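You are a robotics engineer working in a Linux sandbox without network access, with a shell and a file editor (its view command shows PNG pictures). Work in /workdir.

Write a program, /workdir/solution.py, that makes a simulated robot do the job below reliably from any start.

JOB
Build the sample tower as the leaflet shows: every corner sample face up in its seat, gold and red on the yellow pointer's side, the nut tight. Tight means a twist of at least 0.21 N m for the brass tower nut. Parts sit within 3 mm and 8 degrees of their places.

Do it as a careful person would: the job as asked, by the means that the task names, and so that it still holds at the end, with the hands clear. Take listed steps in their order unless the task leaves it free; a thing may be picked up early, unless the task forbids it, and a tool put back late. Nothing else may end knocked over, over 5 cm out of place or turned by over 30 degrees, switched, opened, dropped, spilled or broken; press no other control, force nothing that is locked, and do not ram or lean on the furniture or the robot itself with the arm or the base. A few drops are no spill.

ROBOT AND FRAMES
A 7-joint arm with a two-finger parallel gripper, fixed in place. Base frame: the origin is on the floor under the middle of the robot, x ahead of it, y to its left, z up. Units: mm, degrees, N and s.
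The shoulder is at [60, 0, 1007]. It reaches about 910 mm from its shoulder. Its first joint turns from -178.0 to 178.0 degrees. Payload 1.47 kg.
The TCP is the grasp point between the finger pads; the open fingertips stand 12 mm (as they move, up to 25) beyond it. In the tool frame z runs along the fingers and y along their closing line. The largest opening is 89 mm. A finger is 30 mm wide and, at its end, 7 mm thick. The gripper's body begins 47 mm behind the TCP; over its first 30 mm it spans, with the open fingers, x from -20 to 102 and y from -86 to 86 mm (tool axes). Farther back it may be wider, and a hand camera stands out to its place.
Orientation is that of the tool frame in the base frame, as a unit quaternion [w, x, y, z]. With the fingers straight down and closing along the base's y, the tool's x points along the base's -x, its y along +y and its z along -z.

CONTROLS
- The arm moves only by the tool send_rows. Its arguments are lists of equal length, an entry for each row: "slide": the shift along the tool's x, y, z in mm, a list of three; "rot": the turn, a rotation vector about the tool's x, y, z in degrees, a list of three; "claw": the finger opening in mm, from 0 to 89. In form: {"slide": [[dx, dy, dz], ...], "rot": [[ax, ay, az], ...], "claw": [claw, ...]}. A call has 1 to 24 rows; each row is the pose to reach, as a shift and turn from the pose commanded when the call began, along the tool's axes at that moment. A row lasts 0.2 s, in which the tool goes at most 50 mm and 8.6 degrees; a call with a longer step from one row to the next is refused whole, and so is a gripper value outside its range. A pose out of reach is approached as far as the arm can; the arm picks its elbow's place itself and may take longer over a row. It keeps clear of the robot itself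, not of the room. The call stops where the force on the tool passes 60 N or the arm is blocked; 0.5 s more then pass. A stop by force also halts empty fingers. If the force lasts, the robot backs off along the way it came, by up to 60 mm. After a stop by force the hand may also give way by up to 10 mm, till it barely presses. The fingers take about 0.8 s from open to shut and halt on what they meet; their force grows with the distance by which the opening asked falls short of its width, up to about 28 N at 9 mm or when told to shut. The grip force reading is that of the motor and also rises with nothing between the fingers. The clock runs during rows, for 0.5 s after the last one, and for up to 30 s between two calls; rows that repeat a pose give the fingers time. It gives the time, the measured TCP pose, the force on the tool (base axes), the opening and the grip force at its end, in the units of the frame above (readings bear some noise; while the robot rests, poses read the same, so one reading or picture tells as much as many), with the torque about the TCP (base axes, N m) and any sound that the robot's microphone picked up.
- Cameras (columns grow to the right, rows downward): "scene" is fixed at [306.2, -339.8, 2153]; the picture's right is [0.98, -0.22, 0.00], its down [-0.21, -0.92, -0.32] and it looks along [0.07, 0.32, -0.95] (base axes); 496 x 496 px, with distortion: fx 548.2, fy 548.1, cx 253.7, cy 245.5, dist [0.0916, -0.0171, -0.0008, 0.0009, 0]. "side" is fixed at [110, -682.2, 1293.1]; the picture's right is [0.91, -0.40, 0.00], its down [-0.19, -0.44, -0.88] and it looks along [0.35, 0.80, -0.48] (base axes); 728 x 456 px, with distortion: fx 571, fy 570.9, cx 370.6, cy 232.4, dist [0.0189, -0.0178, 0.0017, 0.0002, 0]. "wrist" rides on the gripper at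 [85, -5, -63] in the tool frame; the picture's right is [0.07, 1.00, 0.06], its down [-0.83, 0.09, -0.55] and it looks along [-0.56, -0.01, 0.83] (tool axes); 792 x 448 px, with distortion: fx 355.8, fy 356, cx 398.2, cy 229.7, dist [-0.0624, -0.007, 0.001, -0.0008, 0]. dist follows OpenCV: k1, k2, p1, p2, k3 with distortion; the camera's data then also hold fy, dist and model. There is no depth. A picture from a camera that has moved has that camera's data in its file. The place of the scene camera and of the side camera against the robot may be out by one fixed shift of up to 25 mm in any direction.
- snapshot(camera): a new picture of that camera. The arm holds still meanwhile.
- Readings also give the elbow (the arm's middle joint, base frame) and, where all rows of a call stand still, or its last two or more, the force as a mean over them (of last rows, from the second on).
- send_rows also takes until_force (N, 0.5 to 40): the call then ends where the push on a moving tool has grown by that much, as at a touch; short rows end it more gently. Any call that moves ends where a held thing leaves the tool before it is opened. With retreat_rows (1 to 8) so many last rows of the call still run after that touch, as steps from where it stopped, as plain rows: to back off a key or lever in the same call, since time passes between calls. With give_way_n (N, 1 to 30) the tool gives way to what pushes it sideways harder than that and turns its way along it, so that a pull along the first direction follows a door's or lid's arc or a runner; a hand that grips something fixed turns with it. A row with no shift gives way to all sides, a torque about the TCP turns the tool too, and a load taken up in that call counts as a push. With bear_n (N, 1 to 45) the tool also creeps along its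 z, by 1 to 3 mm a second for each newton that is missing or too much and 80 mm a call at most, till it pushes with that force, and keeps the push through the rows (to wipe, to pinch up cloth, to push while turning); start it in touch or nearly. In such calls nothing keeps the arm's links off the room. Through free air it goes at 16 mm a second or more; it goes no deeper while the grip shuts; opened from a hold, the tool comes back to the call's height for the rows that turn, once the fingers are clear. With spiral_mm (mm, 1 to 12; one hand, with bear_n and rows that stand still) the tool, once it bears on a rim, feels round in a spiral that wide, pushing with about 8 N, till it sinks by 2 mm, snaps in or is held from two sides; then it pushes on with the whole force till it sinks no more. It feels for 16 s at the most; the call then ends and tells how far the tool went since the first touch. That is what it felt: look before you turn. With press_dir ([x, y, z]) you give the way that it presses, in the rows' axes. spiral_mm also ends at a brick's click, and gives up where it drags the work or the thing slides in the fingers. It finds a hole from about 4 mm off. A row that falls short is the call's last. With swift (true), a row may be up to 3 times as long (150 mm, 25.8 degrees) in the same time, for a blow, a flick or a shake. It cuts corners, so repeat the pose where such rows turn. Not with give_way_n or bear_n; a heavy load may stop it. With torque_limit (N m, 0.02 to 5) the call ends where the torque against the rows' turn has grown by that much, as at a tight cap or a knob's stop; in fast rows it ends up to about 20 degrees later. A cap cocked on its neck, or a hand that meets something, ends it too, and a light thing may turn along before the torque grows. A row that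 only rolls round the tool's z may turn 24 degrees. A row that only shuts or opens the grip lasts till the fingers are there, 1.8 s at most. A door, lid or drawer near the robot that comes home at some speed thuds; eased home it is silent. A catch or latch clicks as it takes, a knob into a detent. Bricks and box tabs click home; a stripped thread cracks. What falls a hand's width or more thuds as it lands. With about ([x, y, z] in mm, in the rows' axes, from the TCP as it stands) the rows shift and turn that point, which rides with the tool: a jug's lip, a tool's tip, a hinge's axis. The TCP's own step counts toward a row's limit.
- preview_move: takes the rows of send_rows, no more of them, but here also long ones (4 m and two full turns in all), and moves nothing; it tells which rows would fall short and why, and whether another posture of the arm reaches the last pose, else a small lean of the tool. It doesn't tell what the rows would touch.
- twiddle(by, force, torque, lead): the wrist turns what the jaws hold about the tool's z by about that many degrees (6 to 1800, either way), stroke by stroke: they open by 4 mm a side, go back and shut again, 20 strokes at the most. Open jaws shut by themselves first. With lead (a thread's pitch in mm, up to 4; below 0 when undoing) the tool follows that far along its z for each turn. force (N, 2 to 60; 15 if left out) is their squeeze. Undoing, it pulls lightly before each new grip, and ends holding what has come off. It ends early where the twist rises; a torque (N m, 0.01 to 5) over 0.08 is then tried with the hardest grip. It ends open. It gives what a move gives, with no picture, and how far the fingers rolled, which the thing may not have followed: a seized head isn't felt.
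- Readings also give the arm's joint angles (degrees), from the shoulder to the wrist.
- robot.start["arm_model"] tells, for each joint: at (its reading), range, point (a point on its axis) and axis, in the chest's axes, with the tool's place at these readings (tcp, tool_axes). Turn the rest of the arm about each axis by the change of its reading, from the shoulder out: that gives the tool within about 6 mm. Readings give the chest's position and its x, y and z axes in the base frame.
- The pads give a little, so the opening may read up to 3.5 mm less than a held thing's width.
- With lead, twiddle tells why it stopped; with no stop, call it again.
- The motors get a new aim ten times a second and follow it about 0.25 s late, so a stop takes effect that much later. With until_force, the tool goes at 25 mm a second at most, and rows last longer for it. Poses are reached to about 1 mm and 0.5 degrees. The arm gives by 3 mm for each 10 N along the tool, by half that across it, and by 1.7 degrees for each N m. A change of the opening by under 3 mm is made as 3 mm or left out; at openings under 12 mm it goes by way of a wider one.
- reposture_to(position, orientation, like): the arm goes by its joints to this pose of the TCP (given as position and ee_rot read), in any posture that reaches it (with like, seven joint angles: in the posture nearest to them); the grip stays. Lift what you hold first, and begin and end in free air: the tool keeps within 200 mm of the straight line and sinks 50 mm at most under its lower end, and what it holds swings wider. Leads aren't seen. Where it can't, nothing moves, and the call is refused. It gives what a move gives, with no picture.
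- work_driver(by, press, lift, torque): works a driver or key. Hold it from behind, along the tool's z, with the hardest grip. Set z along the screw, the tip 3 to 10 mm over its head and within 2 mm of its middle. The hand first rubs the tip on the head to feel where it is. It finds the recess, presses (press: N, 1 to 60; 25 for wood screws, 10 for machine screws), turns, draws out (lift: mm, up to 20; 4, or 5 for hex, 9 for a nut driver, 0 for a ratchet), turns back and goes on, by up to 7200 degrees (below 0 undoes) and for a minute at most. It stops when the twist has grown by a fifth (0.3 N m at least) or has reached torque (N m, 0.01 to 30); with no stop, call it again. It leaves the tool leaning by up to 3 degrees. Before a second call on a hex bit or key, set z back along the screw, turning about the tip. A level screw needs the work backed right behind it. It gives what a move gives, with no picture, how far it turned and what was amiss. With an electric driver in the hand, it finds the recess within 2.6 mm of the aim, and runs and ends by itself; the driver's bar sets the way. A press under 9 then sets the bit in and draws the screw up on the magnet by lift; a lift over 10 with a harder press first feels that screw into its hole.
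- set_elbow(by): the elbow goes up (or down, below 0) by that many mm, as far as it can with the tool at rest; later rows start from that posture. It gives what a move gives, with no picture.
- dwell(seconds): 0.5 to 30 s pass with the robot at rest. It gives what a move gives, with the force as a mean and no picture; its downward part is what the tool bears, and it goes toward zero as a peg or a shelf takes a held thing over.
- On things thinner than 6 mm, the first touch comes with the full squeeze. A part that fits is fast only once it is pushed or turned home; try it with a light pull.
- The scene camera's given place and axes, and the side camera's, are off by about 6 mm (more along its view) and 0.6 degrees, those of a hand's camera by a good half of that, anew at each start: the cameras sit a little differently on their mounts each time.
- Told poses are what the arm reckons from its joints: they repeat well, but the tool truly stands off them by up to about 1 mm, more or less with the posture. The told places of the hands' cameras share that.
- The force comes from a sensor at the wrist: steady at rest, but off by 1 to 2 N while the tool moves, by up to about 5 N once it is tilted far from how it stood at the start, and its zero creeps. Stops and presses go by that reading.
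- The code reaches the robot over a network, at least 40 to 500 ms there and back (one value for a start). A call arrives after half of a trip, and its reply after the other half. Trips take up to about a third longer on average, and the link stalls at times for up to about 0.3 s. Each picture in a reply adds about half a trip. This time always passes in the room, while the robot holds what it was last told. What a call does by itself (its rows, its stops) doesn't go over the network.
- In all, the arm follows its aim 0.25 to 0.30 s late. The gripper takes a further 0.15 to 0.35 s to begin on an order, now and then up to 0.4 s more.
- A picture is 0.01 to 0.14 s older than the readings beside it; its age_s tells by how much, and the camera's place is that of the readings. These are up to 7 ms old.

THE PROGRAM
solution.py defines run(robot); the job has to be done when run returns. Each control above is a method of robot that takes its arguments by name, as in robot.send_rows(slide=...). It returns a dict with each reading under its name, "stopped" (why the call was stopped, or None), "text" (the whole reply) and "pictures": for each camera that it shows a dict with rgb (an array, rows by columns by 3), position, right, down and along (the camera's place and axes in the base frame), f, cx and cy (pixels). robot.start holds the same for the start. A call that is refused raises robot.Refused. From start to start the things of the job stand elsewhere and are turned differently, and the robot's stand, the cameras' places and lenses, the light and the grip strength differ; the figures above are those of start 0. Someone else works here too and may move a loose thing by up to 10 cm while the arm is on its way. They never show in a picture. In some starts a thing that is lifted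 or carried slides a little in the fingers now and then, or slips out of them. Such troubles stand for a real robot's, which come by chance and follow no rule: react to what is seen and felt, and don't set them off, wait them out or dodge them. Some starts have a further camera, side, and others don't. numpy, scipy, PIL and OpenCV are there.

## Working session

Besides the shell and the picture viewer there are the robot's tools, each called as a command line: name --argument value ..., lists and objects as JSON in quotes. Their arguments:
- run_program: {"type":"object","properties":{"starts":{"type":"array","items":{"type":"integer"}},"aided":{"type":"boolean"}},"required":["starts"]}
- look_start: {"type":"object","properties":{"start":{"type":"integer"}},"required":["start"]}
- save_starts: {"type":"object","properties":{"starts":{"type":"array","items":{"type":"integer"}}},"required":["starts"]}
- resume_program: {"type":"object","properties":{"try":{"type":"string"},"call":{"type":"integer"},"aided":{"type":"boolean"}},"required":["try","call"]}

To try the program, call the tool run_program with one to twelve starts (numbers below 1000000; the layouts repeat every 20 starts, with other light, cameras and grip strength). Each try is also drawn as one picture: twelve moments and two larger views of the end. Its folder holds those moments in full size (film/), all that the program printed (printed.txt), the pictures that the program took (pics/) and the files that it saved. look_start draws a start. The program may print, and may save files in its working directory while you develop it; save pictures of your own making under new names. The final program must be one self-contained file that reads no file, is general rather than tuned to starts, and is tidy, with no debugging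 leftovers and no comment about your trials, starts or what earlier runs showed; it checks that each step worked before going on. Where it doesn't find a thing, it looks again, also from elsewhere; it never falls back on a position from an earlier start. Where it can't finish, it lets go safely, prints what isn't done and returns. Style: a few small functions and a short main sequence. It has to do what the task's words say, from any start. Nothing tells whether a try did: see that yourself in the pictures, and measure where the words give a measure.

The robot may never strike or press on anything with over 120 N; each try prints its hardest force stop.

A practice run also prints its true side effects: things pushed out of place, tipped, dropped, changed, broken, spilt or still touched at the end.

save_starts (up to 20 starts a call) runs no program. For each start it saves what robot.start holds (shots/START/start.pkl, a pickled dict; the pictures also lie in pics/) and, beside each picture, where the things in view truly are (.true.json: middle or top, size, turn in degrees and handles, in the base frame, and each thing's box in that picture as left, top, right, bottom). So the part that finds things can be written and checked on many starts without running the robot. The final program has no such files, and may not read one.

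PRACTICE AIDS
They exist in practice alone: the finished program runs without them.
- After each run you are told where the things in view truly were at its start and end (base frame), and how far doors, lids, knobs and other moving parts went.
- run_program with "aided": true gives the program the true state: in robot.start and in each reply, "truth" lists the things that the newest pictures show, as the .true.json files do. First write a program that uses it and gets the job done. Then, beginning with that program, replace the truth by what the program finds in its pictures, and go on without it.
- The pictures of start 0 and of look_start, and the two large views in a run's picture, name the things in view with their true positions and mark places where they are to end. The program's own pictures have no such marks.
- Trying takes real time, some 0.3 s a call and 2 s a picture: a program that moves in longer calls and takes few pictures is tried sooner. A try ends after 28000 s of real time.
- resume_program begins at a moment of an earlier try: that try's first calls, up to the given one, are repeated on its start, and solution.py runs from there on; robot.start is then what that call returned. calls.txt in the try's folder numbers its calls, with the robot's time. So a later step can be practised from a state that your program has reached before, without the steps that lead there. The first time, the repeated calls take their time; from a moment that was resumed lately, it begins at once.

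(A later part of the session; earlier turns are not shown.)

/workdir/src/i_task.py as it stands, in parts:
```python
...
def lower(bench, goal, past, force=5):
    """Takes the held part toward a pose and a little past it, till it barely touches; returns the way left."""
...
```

```bash
cd /workdir
grep -h -B3 -A1 spiral runs/055*/trace.txt | cut -c1-130 | head -50; cat src/e_find.py
```

```text
  lower False [-0.2  0.2  0.3 -0.3  0.1 -0.1] [ 0.9 -0.1 -0.2] @453
  lower True [-0.1  0.5 49.9 -0.2  0.2 -0.1] [0.5 0.  1.2] @454
  lower True [-0.1  0.5 49.9 -0.2  0.2 -0.1] [0.8 0.3 0.8] @455
! spiral stopped in row 2: it sank and bears again, or [  0.1   0.4 -49.6] [0.2 0.6 1. ] @456
  lower True [-0.4  0.4  0.3  0.1 -0.  -1.4] [1.3 0.2 1.2] @457
--
  lower True [ 0.   0.1  6.1  0.1 -0.2  0.2] [-0.4 -1.3 -2.3] @613
  inhand [ 1.2 -0.8  0.7  0.  -0.8  0.1] 0.79 21.80 #216 @614
  on rod 0.78 #217 @614
! spiral stopped in row 2: it sank and bears again, or [ 0.3 -0.5 -4.7] [ 1.5 -0.6 -0.7] @615
  lower False [ 1.2 -0.   1.6  0.  -0.7 -0. ] [ 0.6 -1.6  3.3] @616
--
  lower False [-0.1 -0.1 -0.6  0.1 -0.2 -0.2] [ 0.   0.1 -1.9] @85
  lower True [  0.2  -0.  138.    0.1  -0.2  -0.2] [-0.1  0.  -1.7] @86
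  lower True [  0.    0.1 136.8   0.2  -0.1  -0.2] [-1.3 -0.9 -2.3] @87
! spiral None [  0.1  -0.2 -79.3] [-0.1 -0.5 -1.5] @88
  lower True [ 0.1 -0.1  0.9 -0.1 -0.   0.2] [-0.7 -0.8 -0.2] @89
--
  lower False [ 0.2 -0.5 -0.  -0.1 -0.1  0. ] [0.2 0.  0.6] @377
  lower True [ 0.3 -0.2 72.9 -0.1 -0.1 -0. ] [-0.2  0.   0.5] @378
  lower True [ 0.1 -0.  73.   0.3 -0.2  0. ] [-0.6  0.1  0.6] @379
! spiral stopped in row 2: it sank and bears again, or [ -0.2  -0.7 -72.3] [0.3 0.2 0.8] @380
  lower True [ 0.3 -0.7  0.7 -0.  -0.2 -0.3] [-0.2  0.1  1.2] @381
--
  lower False [ 1.1  0.3  0.4  0.2 -0.3  0.2] [ 0.3  0.  -0.1] @405
  lower True [ 0.8  0.6 50.5  0.2 -0.3 -0.2] [-0.3  0.3  0.4] @406
  lower True [-0.   0.5 49.5  0.3 -0.1 -0.3] [-1.4  1.1  0.8] @407
! spiral stopped in row 2: it sank and bears again, or [ -1.3   0.2 -48.9] [0.3 0.4 1.4] @408
  lower True [-0.2  0.2  0.6  0.2 -0.6 -0.2] [-1.   0.3  1.2] @409
--
  lower False [ 0.2  0.1 -0.  -0.2 -0.1 -0.1] [0.9 0.3 0. ] @60
  lower True [  0.2   0.8 167.6  -0.1  -0.1   0.1] [0.3 0.1 0.8] @61
  lower True [  0.1   0.8 167.6  -0.1   0.    0. ] [0.5 0.1 0.5] @62
! spiral None [ -0.1  -3.  -80.1] [0.7 0.  0. ] @63
  lower True [ 1.1 -1.  23.7 -0.1 -0.3  0. ] [ 1.3 -0.5 -0.3] @64
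--
  lower True [ 0.8  0.3 35.4  0.2 -0.2 -0.1] [ 3.7 -0.1 -0.3] @257
  lower True [ 0.8  0.4 33.2  0.3 -0.3 -0.1] [ 3.2 -0.3  0.1] @258
  lower True [ 0.7  0.5 32.2  0.4 -0.2 -0.1] [ 4.   0.  -0.9] @259
! spiral None [ -2.    1.9 -32.5] [-10.8  -8.8  11.2] @260
Trouble with the sleeve: the sleeve does not go down the rod
--
  lower False [ 0.7 -0.4  1.1 -0.  -0.1 -0.1] [0.7 0.5 0.9] @289
  lower True [  0.9  -0.8 118.1  -0.2  -0.1   0. ] [ 0.5  0.1 -0.2] @290
  lower True [  0.7  -0.6 117.2  -0.2  -0.1   0. ] [ 0.7  0.6 -0.1] @291
! spiral None [ -0.2  -0.1 -78.3] [0.8 0.6 0.3] @292
  lower True [ 0.7 -0.6  0.9  0.1 -0.1  0. ] [ 0.6 -0.3  1.3] @293
# ---------------------------------------------------------------- finding things

LEAST_SCORE = 0.62


class Thing:
    """A part of some kind at a pose, with a score of how well the pictures bear it out."""

    def __init__(self, kind, pose, score=0.0):
        self.kind, self.pose, self.score = kind, pose, score

    @property
    def middle(self):
        return apply(self.pose, Z * self.kind.height / 2)

    @property
    def points(self):
        return apply(self.pose, self.kind.shape.points)

    @property
    def footprint(self):
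        return cv2.convexHull(apply(self.pose, self.kind.blob.corners)[:, :2].astype(np.float32))

    def hides(self, eye, points):
        back = inv(self.pose)
        return self.kind.shape.hides(apply(back, eye), apply(back, points))


def likeliest(things):
    return max(things, key=lambda thing: thing.score)


def ramp(value, zero, one):
    return np.clip((value - zero) / (one - zero), 0, 1)


def disc(radius):
    return cv2.getStructuringElement(cv2.MORPH_ELLIPSE, (2 * int(radius) + 1,) * 2)


def colour_masks(rgb, valid, on_wood):
    """How much each cell of a top view looks like the table and like each of the kit's colours."""
    hue, sat, val = cv2.split(cv2.cvtColor(rgb, cv2.COLOR_RGB2HSV))

    def tinted(middle, width, least):
        return ramp(np.abs(wrap(hue - middle)), width + 8, width) * ramp(sat, least - 0.06, least + 0.06)

    def against(ground):
        ground = (ground & valid).astype(np.float32)
        return val * (cv2.blur(ground, (61, 61)) + 1e-3) / (cv2.blur(ground * val, (61, 61)) + 0.12)

    def closed(mask, kernel):
        return cv2.morphologyEx(mask, cv2.MORPH_CLOSE, kernel)

    green = ramp(np.log(rgb + 5) @ np.float32([-0.65, 1, -0.35]), 0.09, 0.14) * tinted(140, 50, 0.08)
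    warm, rich = closed(tinted(42, 21, 0.28), np.ones((3, 3))), closed(tinted(44, 12, 0.62), disc(2))
    filled = np.where(valid, val, np.median(np.r_[val[valid], 100])).clip(0, 255).astype(np.uint8)
    light = val / np.maximum(cv2.medianBlur(filled, 61), 10)
    white = (ramp(light, 0.55, 0.75) if on_wood else ramp(light, 1.15, 1.4)) * ramp(sat, 0.36, 0.24) * (1 - green)
    gold = np.maximum(rich, ramp(light, 1.15, 1.4) * ramp(sat, 0.42, 0.34) * cv2.dilate(rich, disc(2)))
    dark = ramp(np.maximum(light, against((green < 0.5) & (sat < 0.25))), 0.85, 0.65) * ramp(sat * val, 28, 18)
    island = np.maximum(closed(1 - green * valid, np.ones((23, 23))), ramp(against(green > 0.5), 0.95, 0.8))
    masks = {"table": green, "red": tinted(0, 14, 0.36), "blue": tinted(218, 18, 0.25), "yellow": tinted(48, 15, 0.35),
             "wood": warm, "bare": warm * (1 - gold), "gold": gold if on_wood else np.maximum(gold, 0.6 * warm),
             "white": white, "brass": np.maximum(warm, white), "black": closed(dark * (1 - 0.7 * green), disc(2)),
             "green": green * island}
    return {name: (mask * valid).astype(np.float32) for name, mask in masks.items()}


def level_grid(corner, count, cell, level):
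    xs, ys = np.meshgrid(corner[0] + cell * np.arange(count), corner[1] + cell * np.arange(count))
    return np.stack([xs, ys, np.full(xs.shape, float(level))], -1)


class TopView:
    """A view thrown onto the level plane on which things stand: that of the mats, or of a tier on the tower."""
    CELL = 2.0

    def __init__(self, view, table, level=None):
        self.view, self.table, self.level, self.eye = view, table, level or table.level, view.pose[:3, 3]
        span = max(250, 1.1 * (self.eye[2] - self.level))
        self.corner = self.eye[:2] - span
        grid = level_grid(self.corner, 2 * int(span / self.CELL), self.CELL, self.level)
        self.valid = (view.shows(grid[::2, ::2]) & table.covers(grid[::2, ::2])).repeat(2, 0).repeat(2, 1)
        self.rgb = view.read(view.pixels(grid)) / table.white
        self.masks = colour_masks(self.rgb, self.valid, level is not None)
        if self.eye[2] - self.level > 350 and level is None:    # too far off to tell gold from wood
            self.masks["gold"] = np.maximum(self.masks["gold"], self.masks["wood"])

    def cells(self, points):
        rays = points - self.eye
        reach = (self.level - self.eye[2]) / np.minimum(rays[..., 2:], -5)
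        return (self.eye[:2] + rays[..., :2] * reach - self.corner) / self.CELL

    def places(self, cells):
        return np.concatenate([self.corner + cells * self.CELL, np.full(cells.shape[:-1] + (1,), self.level)], -1)

    def sample(self, image, points):
        return ndimage.map_coordinates(image, np.moveaxis(self.cells(points), -1, 0)[::-1], order=0)

    def stamp(self, shape, pose, origin=(0, 0), size=None):
        """A shape's silhouette in the window of cells that begins at origin."""
        image = np.zeros(size or self.valid.shape, np.float32)
        corners = np.round((self.cells(apply(pose, shape.corners)) - origin) * 16).astype(np.int32)
        for face in np.split(corners, np.cumsum([len(face) for face in shape.faces])[:-1]):
            cv2.fillPoly(image, [face], 1.0, shift=4)
        return image * np.maximum(1.5 * cv2.blur(image, (3, 3)) - 0.5, 0)

    def uncovered(self, things):
        """The cells in view that these things do not take up."""
        taken = sum((self.stamp(thing.kind.shape, thing.pose) for thing in things), np.zeros(self.valid.shape))
        return (self.valid & (cv2.dilate(taken, disc(1)) == 0)).astype(np.float32)

    def overlap(self, thing, free):
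        """How well a thing's silhouette and its colour cover each other, and how much of it is in view."""
        body, mask = self.stamp(thing.kind.blob, thing.pose), self.masks[thing.kind.colour]
        if thing.kind.form == "sample" and tilt(thing.pose) > 45:    # its back and ends are bare wood
            from_behind = apply(inv(thing.pose), self.eye)[2] < 0
            back = self.stamp(thing.kind.blob, thing.pose @ np.diag([1, 1, 0, 1])) * from_behind
            mask = np.maximum(mask * (1 - back), self.masks["bare"])
        rim, mask = cv2.dilate(body, np.ones((7, 7))) - body, mask * free
        seen = np.vdot(body, free)
        return np.vdot(body, mask) / (seen + np.vdot(rim, mask) + 1), seen / (body.sum() + 1)

    def best_match(self, kind, rest, mask, free, centre, reach):
        """The best place and turn for a kind of thing, resting so, within reach of a cell."""
        attitude, period = rest
        half = int((kind.radius + 1.5 * apply(attitude, kind.blob.corners)[:, 2].max()) / self.CELL) + 4
        window = np.float32([[1, 0, half + reach - centre[0]], [0, 1, half + reach - centre[1]]])
        mask, free = (cv2.warpAffine(image, window, (2 * (half + reach) + 1,) * 2) for image in (mask, free))
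        best = Thing(kind, np.eye(4))
        for angle in np.arange(0, max(period, 1), 6 if kind.form == "tier" else 12):
            pose = shift(*self.places(centre)) @ turn(Z * angle) @ attitude
            body = self.stamp(kind.blob, pose, centre - half, (2 * half + 1,) * 2)
            rim = cv2.dilate(body, np.ones((7, 7))) - body
            pairs = (mask, body), (mask, rim), (free, body)
            inside, around, seen = (cv2.matchTemplate(*pair, cv2.TM_CCORR) for pair in pairs)
            _, score, _, at = cv2.minMaxLoc(inside / (around + 0.7 * seen + 0.3 * body.sum()))
            if score > best.score:
                best = Thing(kind, shift(*((np.array(at) - reach) * self.CELL)) @ pose, score)
        return best

    def proposals(self, family, free, others, tumbled):
        """Rough guesses at things of one colour, from the patches that the other views bear out."""
        def tint(top):
            return np.maximum(top.masks[family[0].colour], top.masks["bare"] * tumbled)

        radii = [kind.radius / self.CELL for kind in family]
        ways = [(kind, rest) for kind in family for k, rest in enumerate(kind.rests)
                if kind.form != "sample" or (k > 0) == tumbled]
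        least, mask, found = 0.5 * min(radii) ** 2, tint(self) * free, []
        patches = cv2.morphologyEx((mask > 0.5).astype(np.uint8), cv2.MORPH_OPEN, disc(1 + min(radii) // 20 * 5))
        _, labels, stats, _ = cv2.connectedComponentsWithStats(patches)
        for label, (x, y, w, h, area) in list(enumerate(stats))[1:]:
            if not least < area < 2000 + 6 * max(radii) ** 2:
                continue
            places = self.places(np.argwhere(labels == label)[:, ::-1])
            echo = [(top.sample(tint(top), places).sum(), top.sample(top.valid, places).sum()) for top in others]
            for _ in range(3 * (np.divide(*np.sum(echo, 0)) > 0.3)):
                centre, reach = np.array([x + w // 2, y + h // 2]), max(w, h) // 2
                guesses = [self.best_match(kind, rest, mask, free, centre, reach) for kind, rest in ways]
                best = likeliest(guesses)
                found += [guess for guess in guesses if guess.score > max(0.45, best.score - 0.1)]
                mask *= 1 - cv2.dilate(self.stamp(best.kind.blob, best.pose), disc(1))
                if best.score < 0.45 or mask[labels == label].sum() < least:
                    break
        return found

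    def foot_guess(self, kind):
        """The likeliest round patch that is not table and has a yellow pointer at its rim."""
        inner = FOOT_RADIUS * kind.scale / self.CELL
        ys, xs = np.mgrid[-45:46, -45:46]

        def ring(image, low, high):
            kernel = ((np.hypot(xs, ys) >= low) & (np.hypot(xs, ys) < high)).astype(np.float32)
            return cv2.filter2D(image, -1, kernel / kernel.sum(), borderType=cv2.BORDER_CONSTANT)

        grey = self.valid - np.max([self.masks[colour] for colour in ("table", "red", "blue", "wood")], 0)
        merit = ring(grey, 0, inner - 1) ** 6 * ring(self.masks["table"], inner + 2, inner + 6)
        _, score, _, at = cv2.minMaxLoc(merit * ramp(ring(self.masks["yellow"], inner, inner + 9), 0, 0.02))
        poses = [shift(*self.places(np.array(at)) - FOOT_RIM * Z) @ turn(Z * angle) for angle in range(360)]
        pointer = [self.sample(self.masks["yellow"], apply(pose, [(66, 0, 12), (74, 0, 12)])).sum() for pose in poses]
        return Thing(kind, poses[ndimage.gaussian_filter1d(pointer, 5, mode="wrap").argmax()], score)


def refit_together(things, views, spread, frame, screens=()):
    """The move that lays things on the views' edges, and the share of their outlines that then fits.

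    spread is how far they may be off, in mm and degrees along the frame's axes. Each of several
    views may shift a little against the others, as the arm's reckoning does.
    """
    cameras = [inv(view.pose) @ frame for view in views]
    poses = [inv(frame) @ thing.pose for thing in things]
    slack = 0.4 * (len(views) > 1)

    def place(x):
        move = nudge(x[:6] * spread)
        return [shift(*slack * x[6 + 2 * k:8 + 2 * k]) @ camera @ move @ pose
                for k, camera in enumerate(cameras) for pose in poses]

    pairs = [(view, thing.kind.shape) for view in views for thing in things]
    x, support = fit(pairs, place, 6 + 2 * len(views), screens=screens)
    return frame @ nudge(x[:6] * spread) @ inv(frame), support


def refit(thing, views, spread, frame=None, screens=()):
    frame = shift(*thing.middle) if frame is None else frame
    move, support = refit_together([thing], views, spread, frame, screens)
    return Thing(thing.kind, move @ thing.pose, support)


def coincide(a, b, share=0.5):
    """Whether two things would take up the same room."""
    if np.linalg.norm((a.middle - b.middle)[:2]) > max(a.kind.radius, b.kind.radius):
        return False
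    a, b = a.footprint, b.footprint
    return cv2.intersectConvexConvex(a, b)[0] > share * min(cv2.contourArea(a), cv2.contourArea(b))


def levelled(thing):
    """A thing turned about its middle into the nearest of the attitudes in which it rests."""
    swings = [swing(thing.pose[:3, :3] @ attitude[2, :3], Z) for attitude, _ in thing.kind.rests]
    upright = min(swings, key=np.linalg.norm)
    return Thing(thing.kind, shift(*thing.middle) @ turn(upright) @ shift(*-thing.middle) @ thing.pose)


def hole_seen(kind, pose, view):
    """How plainly a view shows the nut's blind hole where this pose has it; below zero if there is none."""
    if unit(apply(inv(pose), view.pose[:3, 3]))[2] > -0.3:
        return 0
    rings = (apply(pose, np.c_[circle(radius * kind.scale), [0] * 36]) for radius in (2, 9))
    middle, rim = (np.median(view.read(view.pixels(ring))[:, 1]) for ring in rings)
    return 0.78 - middle / (rim + 1)


def word_seen(kind, pose, view):
    """How much better than by chance the word on the header's side reads in a view, if it has this pose."""
    def strokes(image):
        return ndimage.gaussian_filter(image, 1.0) - ndimage.gaussian_filter(image, (1.0, 7))

    facing = -unit(apply(inv(pose), view.pose[:3, 3]))[1]
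    if abs(facing) < 0.2:
        return 0
    word = cv2.putText(np.zeros((90, 420), np.uint8), "SAMPLES", (5, 75), cv2.FONT_HERSHEY_TRIPLEX, 2.5, 255, 4)
    x, y, w, h = cv2.boundingRect(word)
    word = np.pad(cv2.resize(np.float32(word[y:y + h, x:x + w]), (114, 18), interpolation=cv2.INTER_AREA), 2)
    zs, xs = np.mgrid[21:5:-0.5, -31.5:31.5:0.5]
    face = np.stack([xs, np.full_like(xs, -10.35), zs], -1) * kind.scale
    seen = view.read(view.pixels(apply(pose @ turn(Z * 180 * (facing < 0)), face)))[..., 0]
    return max(0, cv2.matchTemplate(strokes(seen), strokes(word), cv2.TM_CCOEFF_NORMED).max() - 0.4)


def right_way_up(thing, views):
    """A nut or header turned over if the views show that it lies so; their outlines do not tell."""
    def evidence(way):
        return 0.03 * way.pose[2, 2] + sum(mark(way.kind, way.pose, view) for view in views)

    mark = {"nut": hole_seen, "header": word_seen}.get(thing.kind.form)
    over = Thing(thing.kind, thing.pose @ shift(z=thing.kind.height) @ turn(Y * 180), thing.score)
    return max(thing, over, key=evidence) if mark else thing


def confirm(guess, tops, frees, known):
    """Fits a guess to the views that show it best, and scores it by edges and colour together."""
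    rays = np.array([top.eye - guess.middle for top in tops])
    worth = np.array([top.overlap(guess, free)[1] for top, free in zip(tops, frees)]) ** 4
    worth *= np.where(unit(rays)[:, 2] > 0.97, 0.7, 1) / np.linalg.norm(rays, axis=1)    # tops glare from right above
    best = [k for k in np.argsort(-worth)[:3] if worth[k] >= 0.1 * worth.max()]
    screens = [thing for thing in known if any(thing.hides(tops[k].eye, guess.points[::5]).any() for k in best)]
    kind, views = guess.kind, [tops[k].view for k in best]
    allowance = 1.15 if kind.colour in ("black", "white") else 1    # gloss and shadows blur these
    doubt = 0.12 * ramp(tops[0].table.off_ground(guess.middle), 80, 160)

    def fitted(start, spread):
        thing = refit(start, views, spread, screens=screens)
        colour = np.mean([tops[k].overlap(thing, frees[k])[0] for k in best])
        thing.score = (thing.score + allowance * colour) / 2 - doubt
        return right_way_up(thing, views)

    flat = fitted(levelled(guess), (3, 3, 4, 0, 0, 4))
    if len(best) < 2 or not 0.45 < flat.score < 0.88:
        return flat
    flat = likeliest([flat, fitted(levelled(guess), (1, 1, 0.5, 0, 0, 3))])    # a wide fit may catch on shadows
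    tipped = fitted(fitted(guess, (3, 3, 4, 9, 9, 5)), (1.5, 1.5, 2, 5, 5, 2))
    if kind.form == "sleeve" and flat.score < 0.75:    # its silhouette tells little of how it lies
        lying = turn(Y * 90) @ shift(z=-kind.height / 2)
        poses = [shift(*tipped.middle) @ turn(Z * angle) @ lying for angle in range(0, 180, 30)]
        flat = likeliest([flat] + [fitted(Thing(kind, pose), (3, 3, 5, 0, 0, 10)) for pose in poses])
        flat = fitted(flat, (2, 2, 3, 0, 0, 6))
    return tipped if tipped.score > flat.score + 0.03 and apart(tipped.pose, levelled(tipped).pose)[1] > 3 else flat


def pick_out(candidates, wanted, least):
    """The candidates that together fill the list of wanted kinds best, and the kinds left over."""
    sites = {}
    for thing in sorted((thing for thing in candidates if thing.score > least), key=lambda thing: -thing.score):
        site = next((other for other in sites if coincide(thing, other)), thing)
        sites.setdefault(site, {}).setdefault(thing.kind, thing)
    offers = [[site.get(kind) for kind in wanted] for site in sites.values()]
    gains = [[thing.score - least if thing else 0 for thing in row] for row in offers]
    gains = np.reshape(gains, (len(offers), len(wanted)))
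    chosen = {k: offers[row][k] for row, k in zip(*optimize.linear_sum_assignment(-gains)) if offers[row][k]}
    return list(chosen.values()), [kind for k, kind in enumerate(wanted) if k not in chosen]


def find_things(tops, wanted, known=(), believed=(), lost=None):
    """Things of the wanted kinds beside the known ones.

    Those believed to be in view are tried first. A lost sample is sought on its other faces too.
    """
    frees = [top.uncovered(known) for top in tops]
    guesses = [thing for thing in believed
               if sum(top.overlap(thing, free)[1] for top, free in zip(tops, frees)) > min(1.5, 0.8 * len(tops))]
    candidates = list(believed) + [confirm(thing, tops, frees, known) for thing in guesses]
    for thing in guesses:
        thing.score = LEAST_SCORE + 0.001    # kept on the map unless something fits better
    for top, free in zip(tops, frees):
        sure, missing = pick_out(candidates, wanted, 0.8)
        free = free * top.uncovered(sure)
        searches = [([kind for kind in dict.fromkeys(missing) if kind.colour == colour], False)
                    for colour in sorted({kind.colour for kind in missing})]
        for family, tumbled in searches + [([lost], True)] * (lost in missing and lost.form == "sample"):
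            for guess in top.proposals(family, free, tops, tumbled):
                if not any(old.kind is guess.kind and old.score > guess.score - 0.1
                           and guess.kind.alike(guess.pose, old.pose, 7, 15) for old in guesses):
                    guesses.append(guess)
                    candidates.append(confirm(guess, tops, frees, known))
    DEBUG[:] = candidates  #D
    return pick_out(candidates, wanted, LEAST_SCORE)[0]


DEBUG = []  #D
def self_calibrate(thing, views):
    """The camera's error on its mount, and a thing's pose and scale, from varied views of that thing."""
    spread, corners = np.r_[4, 4, 5, 0.4, 0.4, 0.4, 5, 5, 8, 0.3, 0.3, 2, 0.04], thing.kind.blob.corners

    def sighting(view):
        frame = shift(*thing.middle) @ turn(swing(Z, view.pose[:3, 3] - thing.middle))
        return refit(refit(thing, [view], (6, 6, 12, 0.5, 0.5, 2), frame), [view], (2, 2, 6, 1, 1, 1), frame)

    def place(x):
        p = x[:13] * spread
        pose = thing.pose @ nudge(p[6:12]) @ np.diag([1 + p[12]] * 3 + [1])
        return [inv(shift(*0.5 * slack) @ view.told @ nudge(p[:6])) @ pose
                for view, slack in zip(views, x[13:].reshape(-1, 3))]

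    def misfit(x):
        misses = [2 * seen.score ** 2 * (view.lens(apply(pose, corners)) - view.pixels(apply(seen.pose, corners)))
                  for view, pose, seen in zip(views, place(x), sightings)]
        return np.r_[x, np.ravel(misses)]

    sightings, size = [sighting(view) for view in views], 13 + 3 * len(views)
    x = optimize.least_squares(misfit, np.zeros(size), loss="soft_l1", max_nfev=15).x
    for _ in range(2):
        x, support = fit([(view, thing.kind.shape) for view in views], place, size, False, start=x)
    p = x[:13] * spread
    return p[:6], Thing(thing.kind, thing.pose @ nudge(p[6:12]), support), thing.kind.scale * (1.001 + p[12])


class Table:
    """The level of the mats, the colour of the light, and where the table's top lies bare."""
    CELL = 12.0

    def __init__(self, views, shoulder):
        def discord(level):
            grid = level_grid(shoulder[:2] + (150, -250), 80, 9.0, level)
            shown = np.array([view.shows(grid) for view in views])[..., None]
            colours = np.array([view.read(view.pixels(grid)) for view in views])
            tints = colours / (colours.sum(-1, keepdims=True) + 30)
            mean = (tints * shown).sum(0) / np.maximum(shown.sum(0), 1)
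            return (np.abs(tints - mean) * shown).sum() / np.maximum(shown.sum(0) - 1, 0).sum()

        rough = min(shoulder[2] - np.arange(160, 380, 20), key=discord)
        self.level = min(rough + np.arange(-15, 16, 5), key=discord) - PLATE
        self.shoulder, self.white = shoulder, np.ones(3, np.float32)
        self.grid = level_grid(shoulder[:2] + (-150, -750), 145, self.CELL, 0)
        self.extent = np.abs(np.linalg.norm((self.grid - shoulder)[..., :2], axis=-1) - 580) < 420
        self.green = self.bare = self.mats = self.lane = self.ground = self.extent

    def covers(self, points, region=None):
        cells = np.moveaxis(points - self.grid[0, 0], -1, 0)[1::-1] / self.CELL
        return ndimage.map_coordinates(self.extent if region is None else region, cells, order=0)

    def off_ground(self, point):
        """How far a point is from the part of the table where the kit lay."""
        return np.linalg.norm((self.grid[self.ground] - point)[:, :2], axis=1).min()

    def hull(self, points):
        cells = np.round((points[:, :2] - self.grid[0, 0, :2]) / self.CELL).astype(np.int32)
        return cv2.fillConvexPoly(np.zeros(self.extent.shape, np.uint8), cv2.convexHull(cells), 1) > 0

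    def learn(self, views, tiers):
        """Takes the level and the grey of the mat from the tiers, then maps the green top."""
        self.level = np.median([tier.pose[2, 3] for tier in tiers])
        mat = np.vstack([apply(t.pose, t.kind.blob.points * (1, 1, 0) * (1 + 16 / t.kind.radius)) for t in tiers])
        colours = np.vstack([view.read(view.pixels(mat))[view.shows(mat)] for view in views]) + 1
        tints = colours / colours.mean(1, keepdims=True)
        self.white = np.median(tints[tints[:, 1] < np.percentile(tints[:, 1], 70)], 0)
        tops, grid = [TopView(view, self) for view in views], self.grid + Z * self.level
        self.green = sum(top.sample(top.masks["table"] - 0.6 * top.valid, grid) for top in tops) > 0
        labels, _ = ndimage.label(ndimage.binary_opening(self.green))
        self.bare = (labels > 0) & (np.bincount(labels.ravel())[labels] > 40)
        corners = cv2.boxPoints(cv2.minAreaRect(self.grid[self.bare][:, :2].astype(np.float32)))
        self.extent &= ndimage.binary_dilation(self.hull(corners) | self.hull(mat))

    def learn_mats(self, groups, foot):
        """Maps the mats on which these groups of parts lie, and the level ground round the foot."""
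        clouds = [np.vstack([thing.points for thing in group]) for group in groups if group]
        self.ground = self.hull(np.vstack(clouds + [foot.points]))
        self.mats = ndimage.binary_fill_holes(np.any([self.hull(cloud) for cloud in clouds], 0) & ~self.green)
        self.lane = ndimage.binary_erosion(ndimage.binary_closing(self.green | self.hull(foot.points), disc(2)))

    def flat_spots(self, radius, bare_level):
        """Points on the mats and the bare top where a thing of this radius can lie flat."""
        room = [ndimage.distance_transform_edt(region)[::2, ::2] * self.CELL for region in (self.mats, self.bare)]
        grid = self.grid[::2, ::2]
        on_mats, on_top = grid[room[0] > min(radius, 30) + 25], grid[room[1] > radius + 25]
        return np.r_[on_mats + Z * self.level, on_top + Z * bare_level]

    def clutter(self, tops, things):
        """Points on the leaflet and on whatever else hides the table outside the kit's ground."""
        ground = self.hull(np.vstack([thing.points[:, :2] for thing in things] + [circle(150) + self.shoulder[:2]]))
        cloud = np.stack([self.grid + Z * (self.level + height) for height in np.arange(0, 290, self.CELL)])
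        solid = np.broadcast_to(self.extent & ~self.bare & ~ground, cloud.shape[:-1]).copy()
        for top in tops:
            solid &= top.sample(cv2.erode(top.masks["table"], disc(3)), cloud) < 0.8
        solid[0] = ndimage.binary_opening(solid[0], disc(3))
        solid = np.cumprod(solid, 0) > 0
        return cloud[solid & solid[5] & ~ndimage.binary_erosion(solid, border_value=1)]
```

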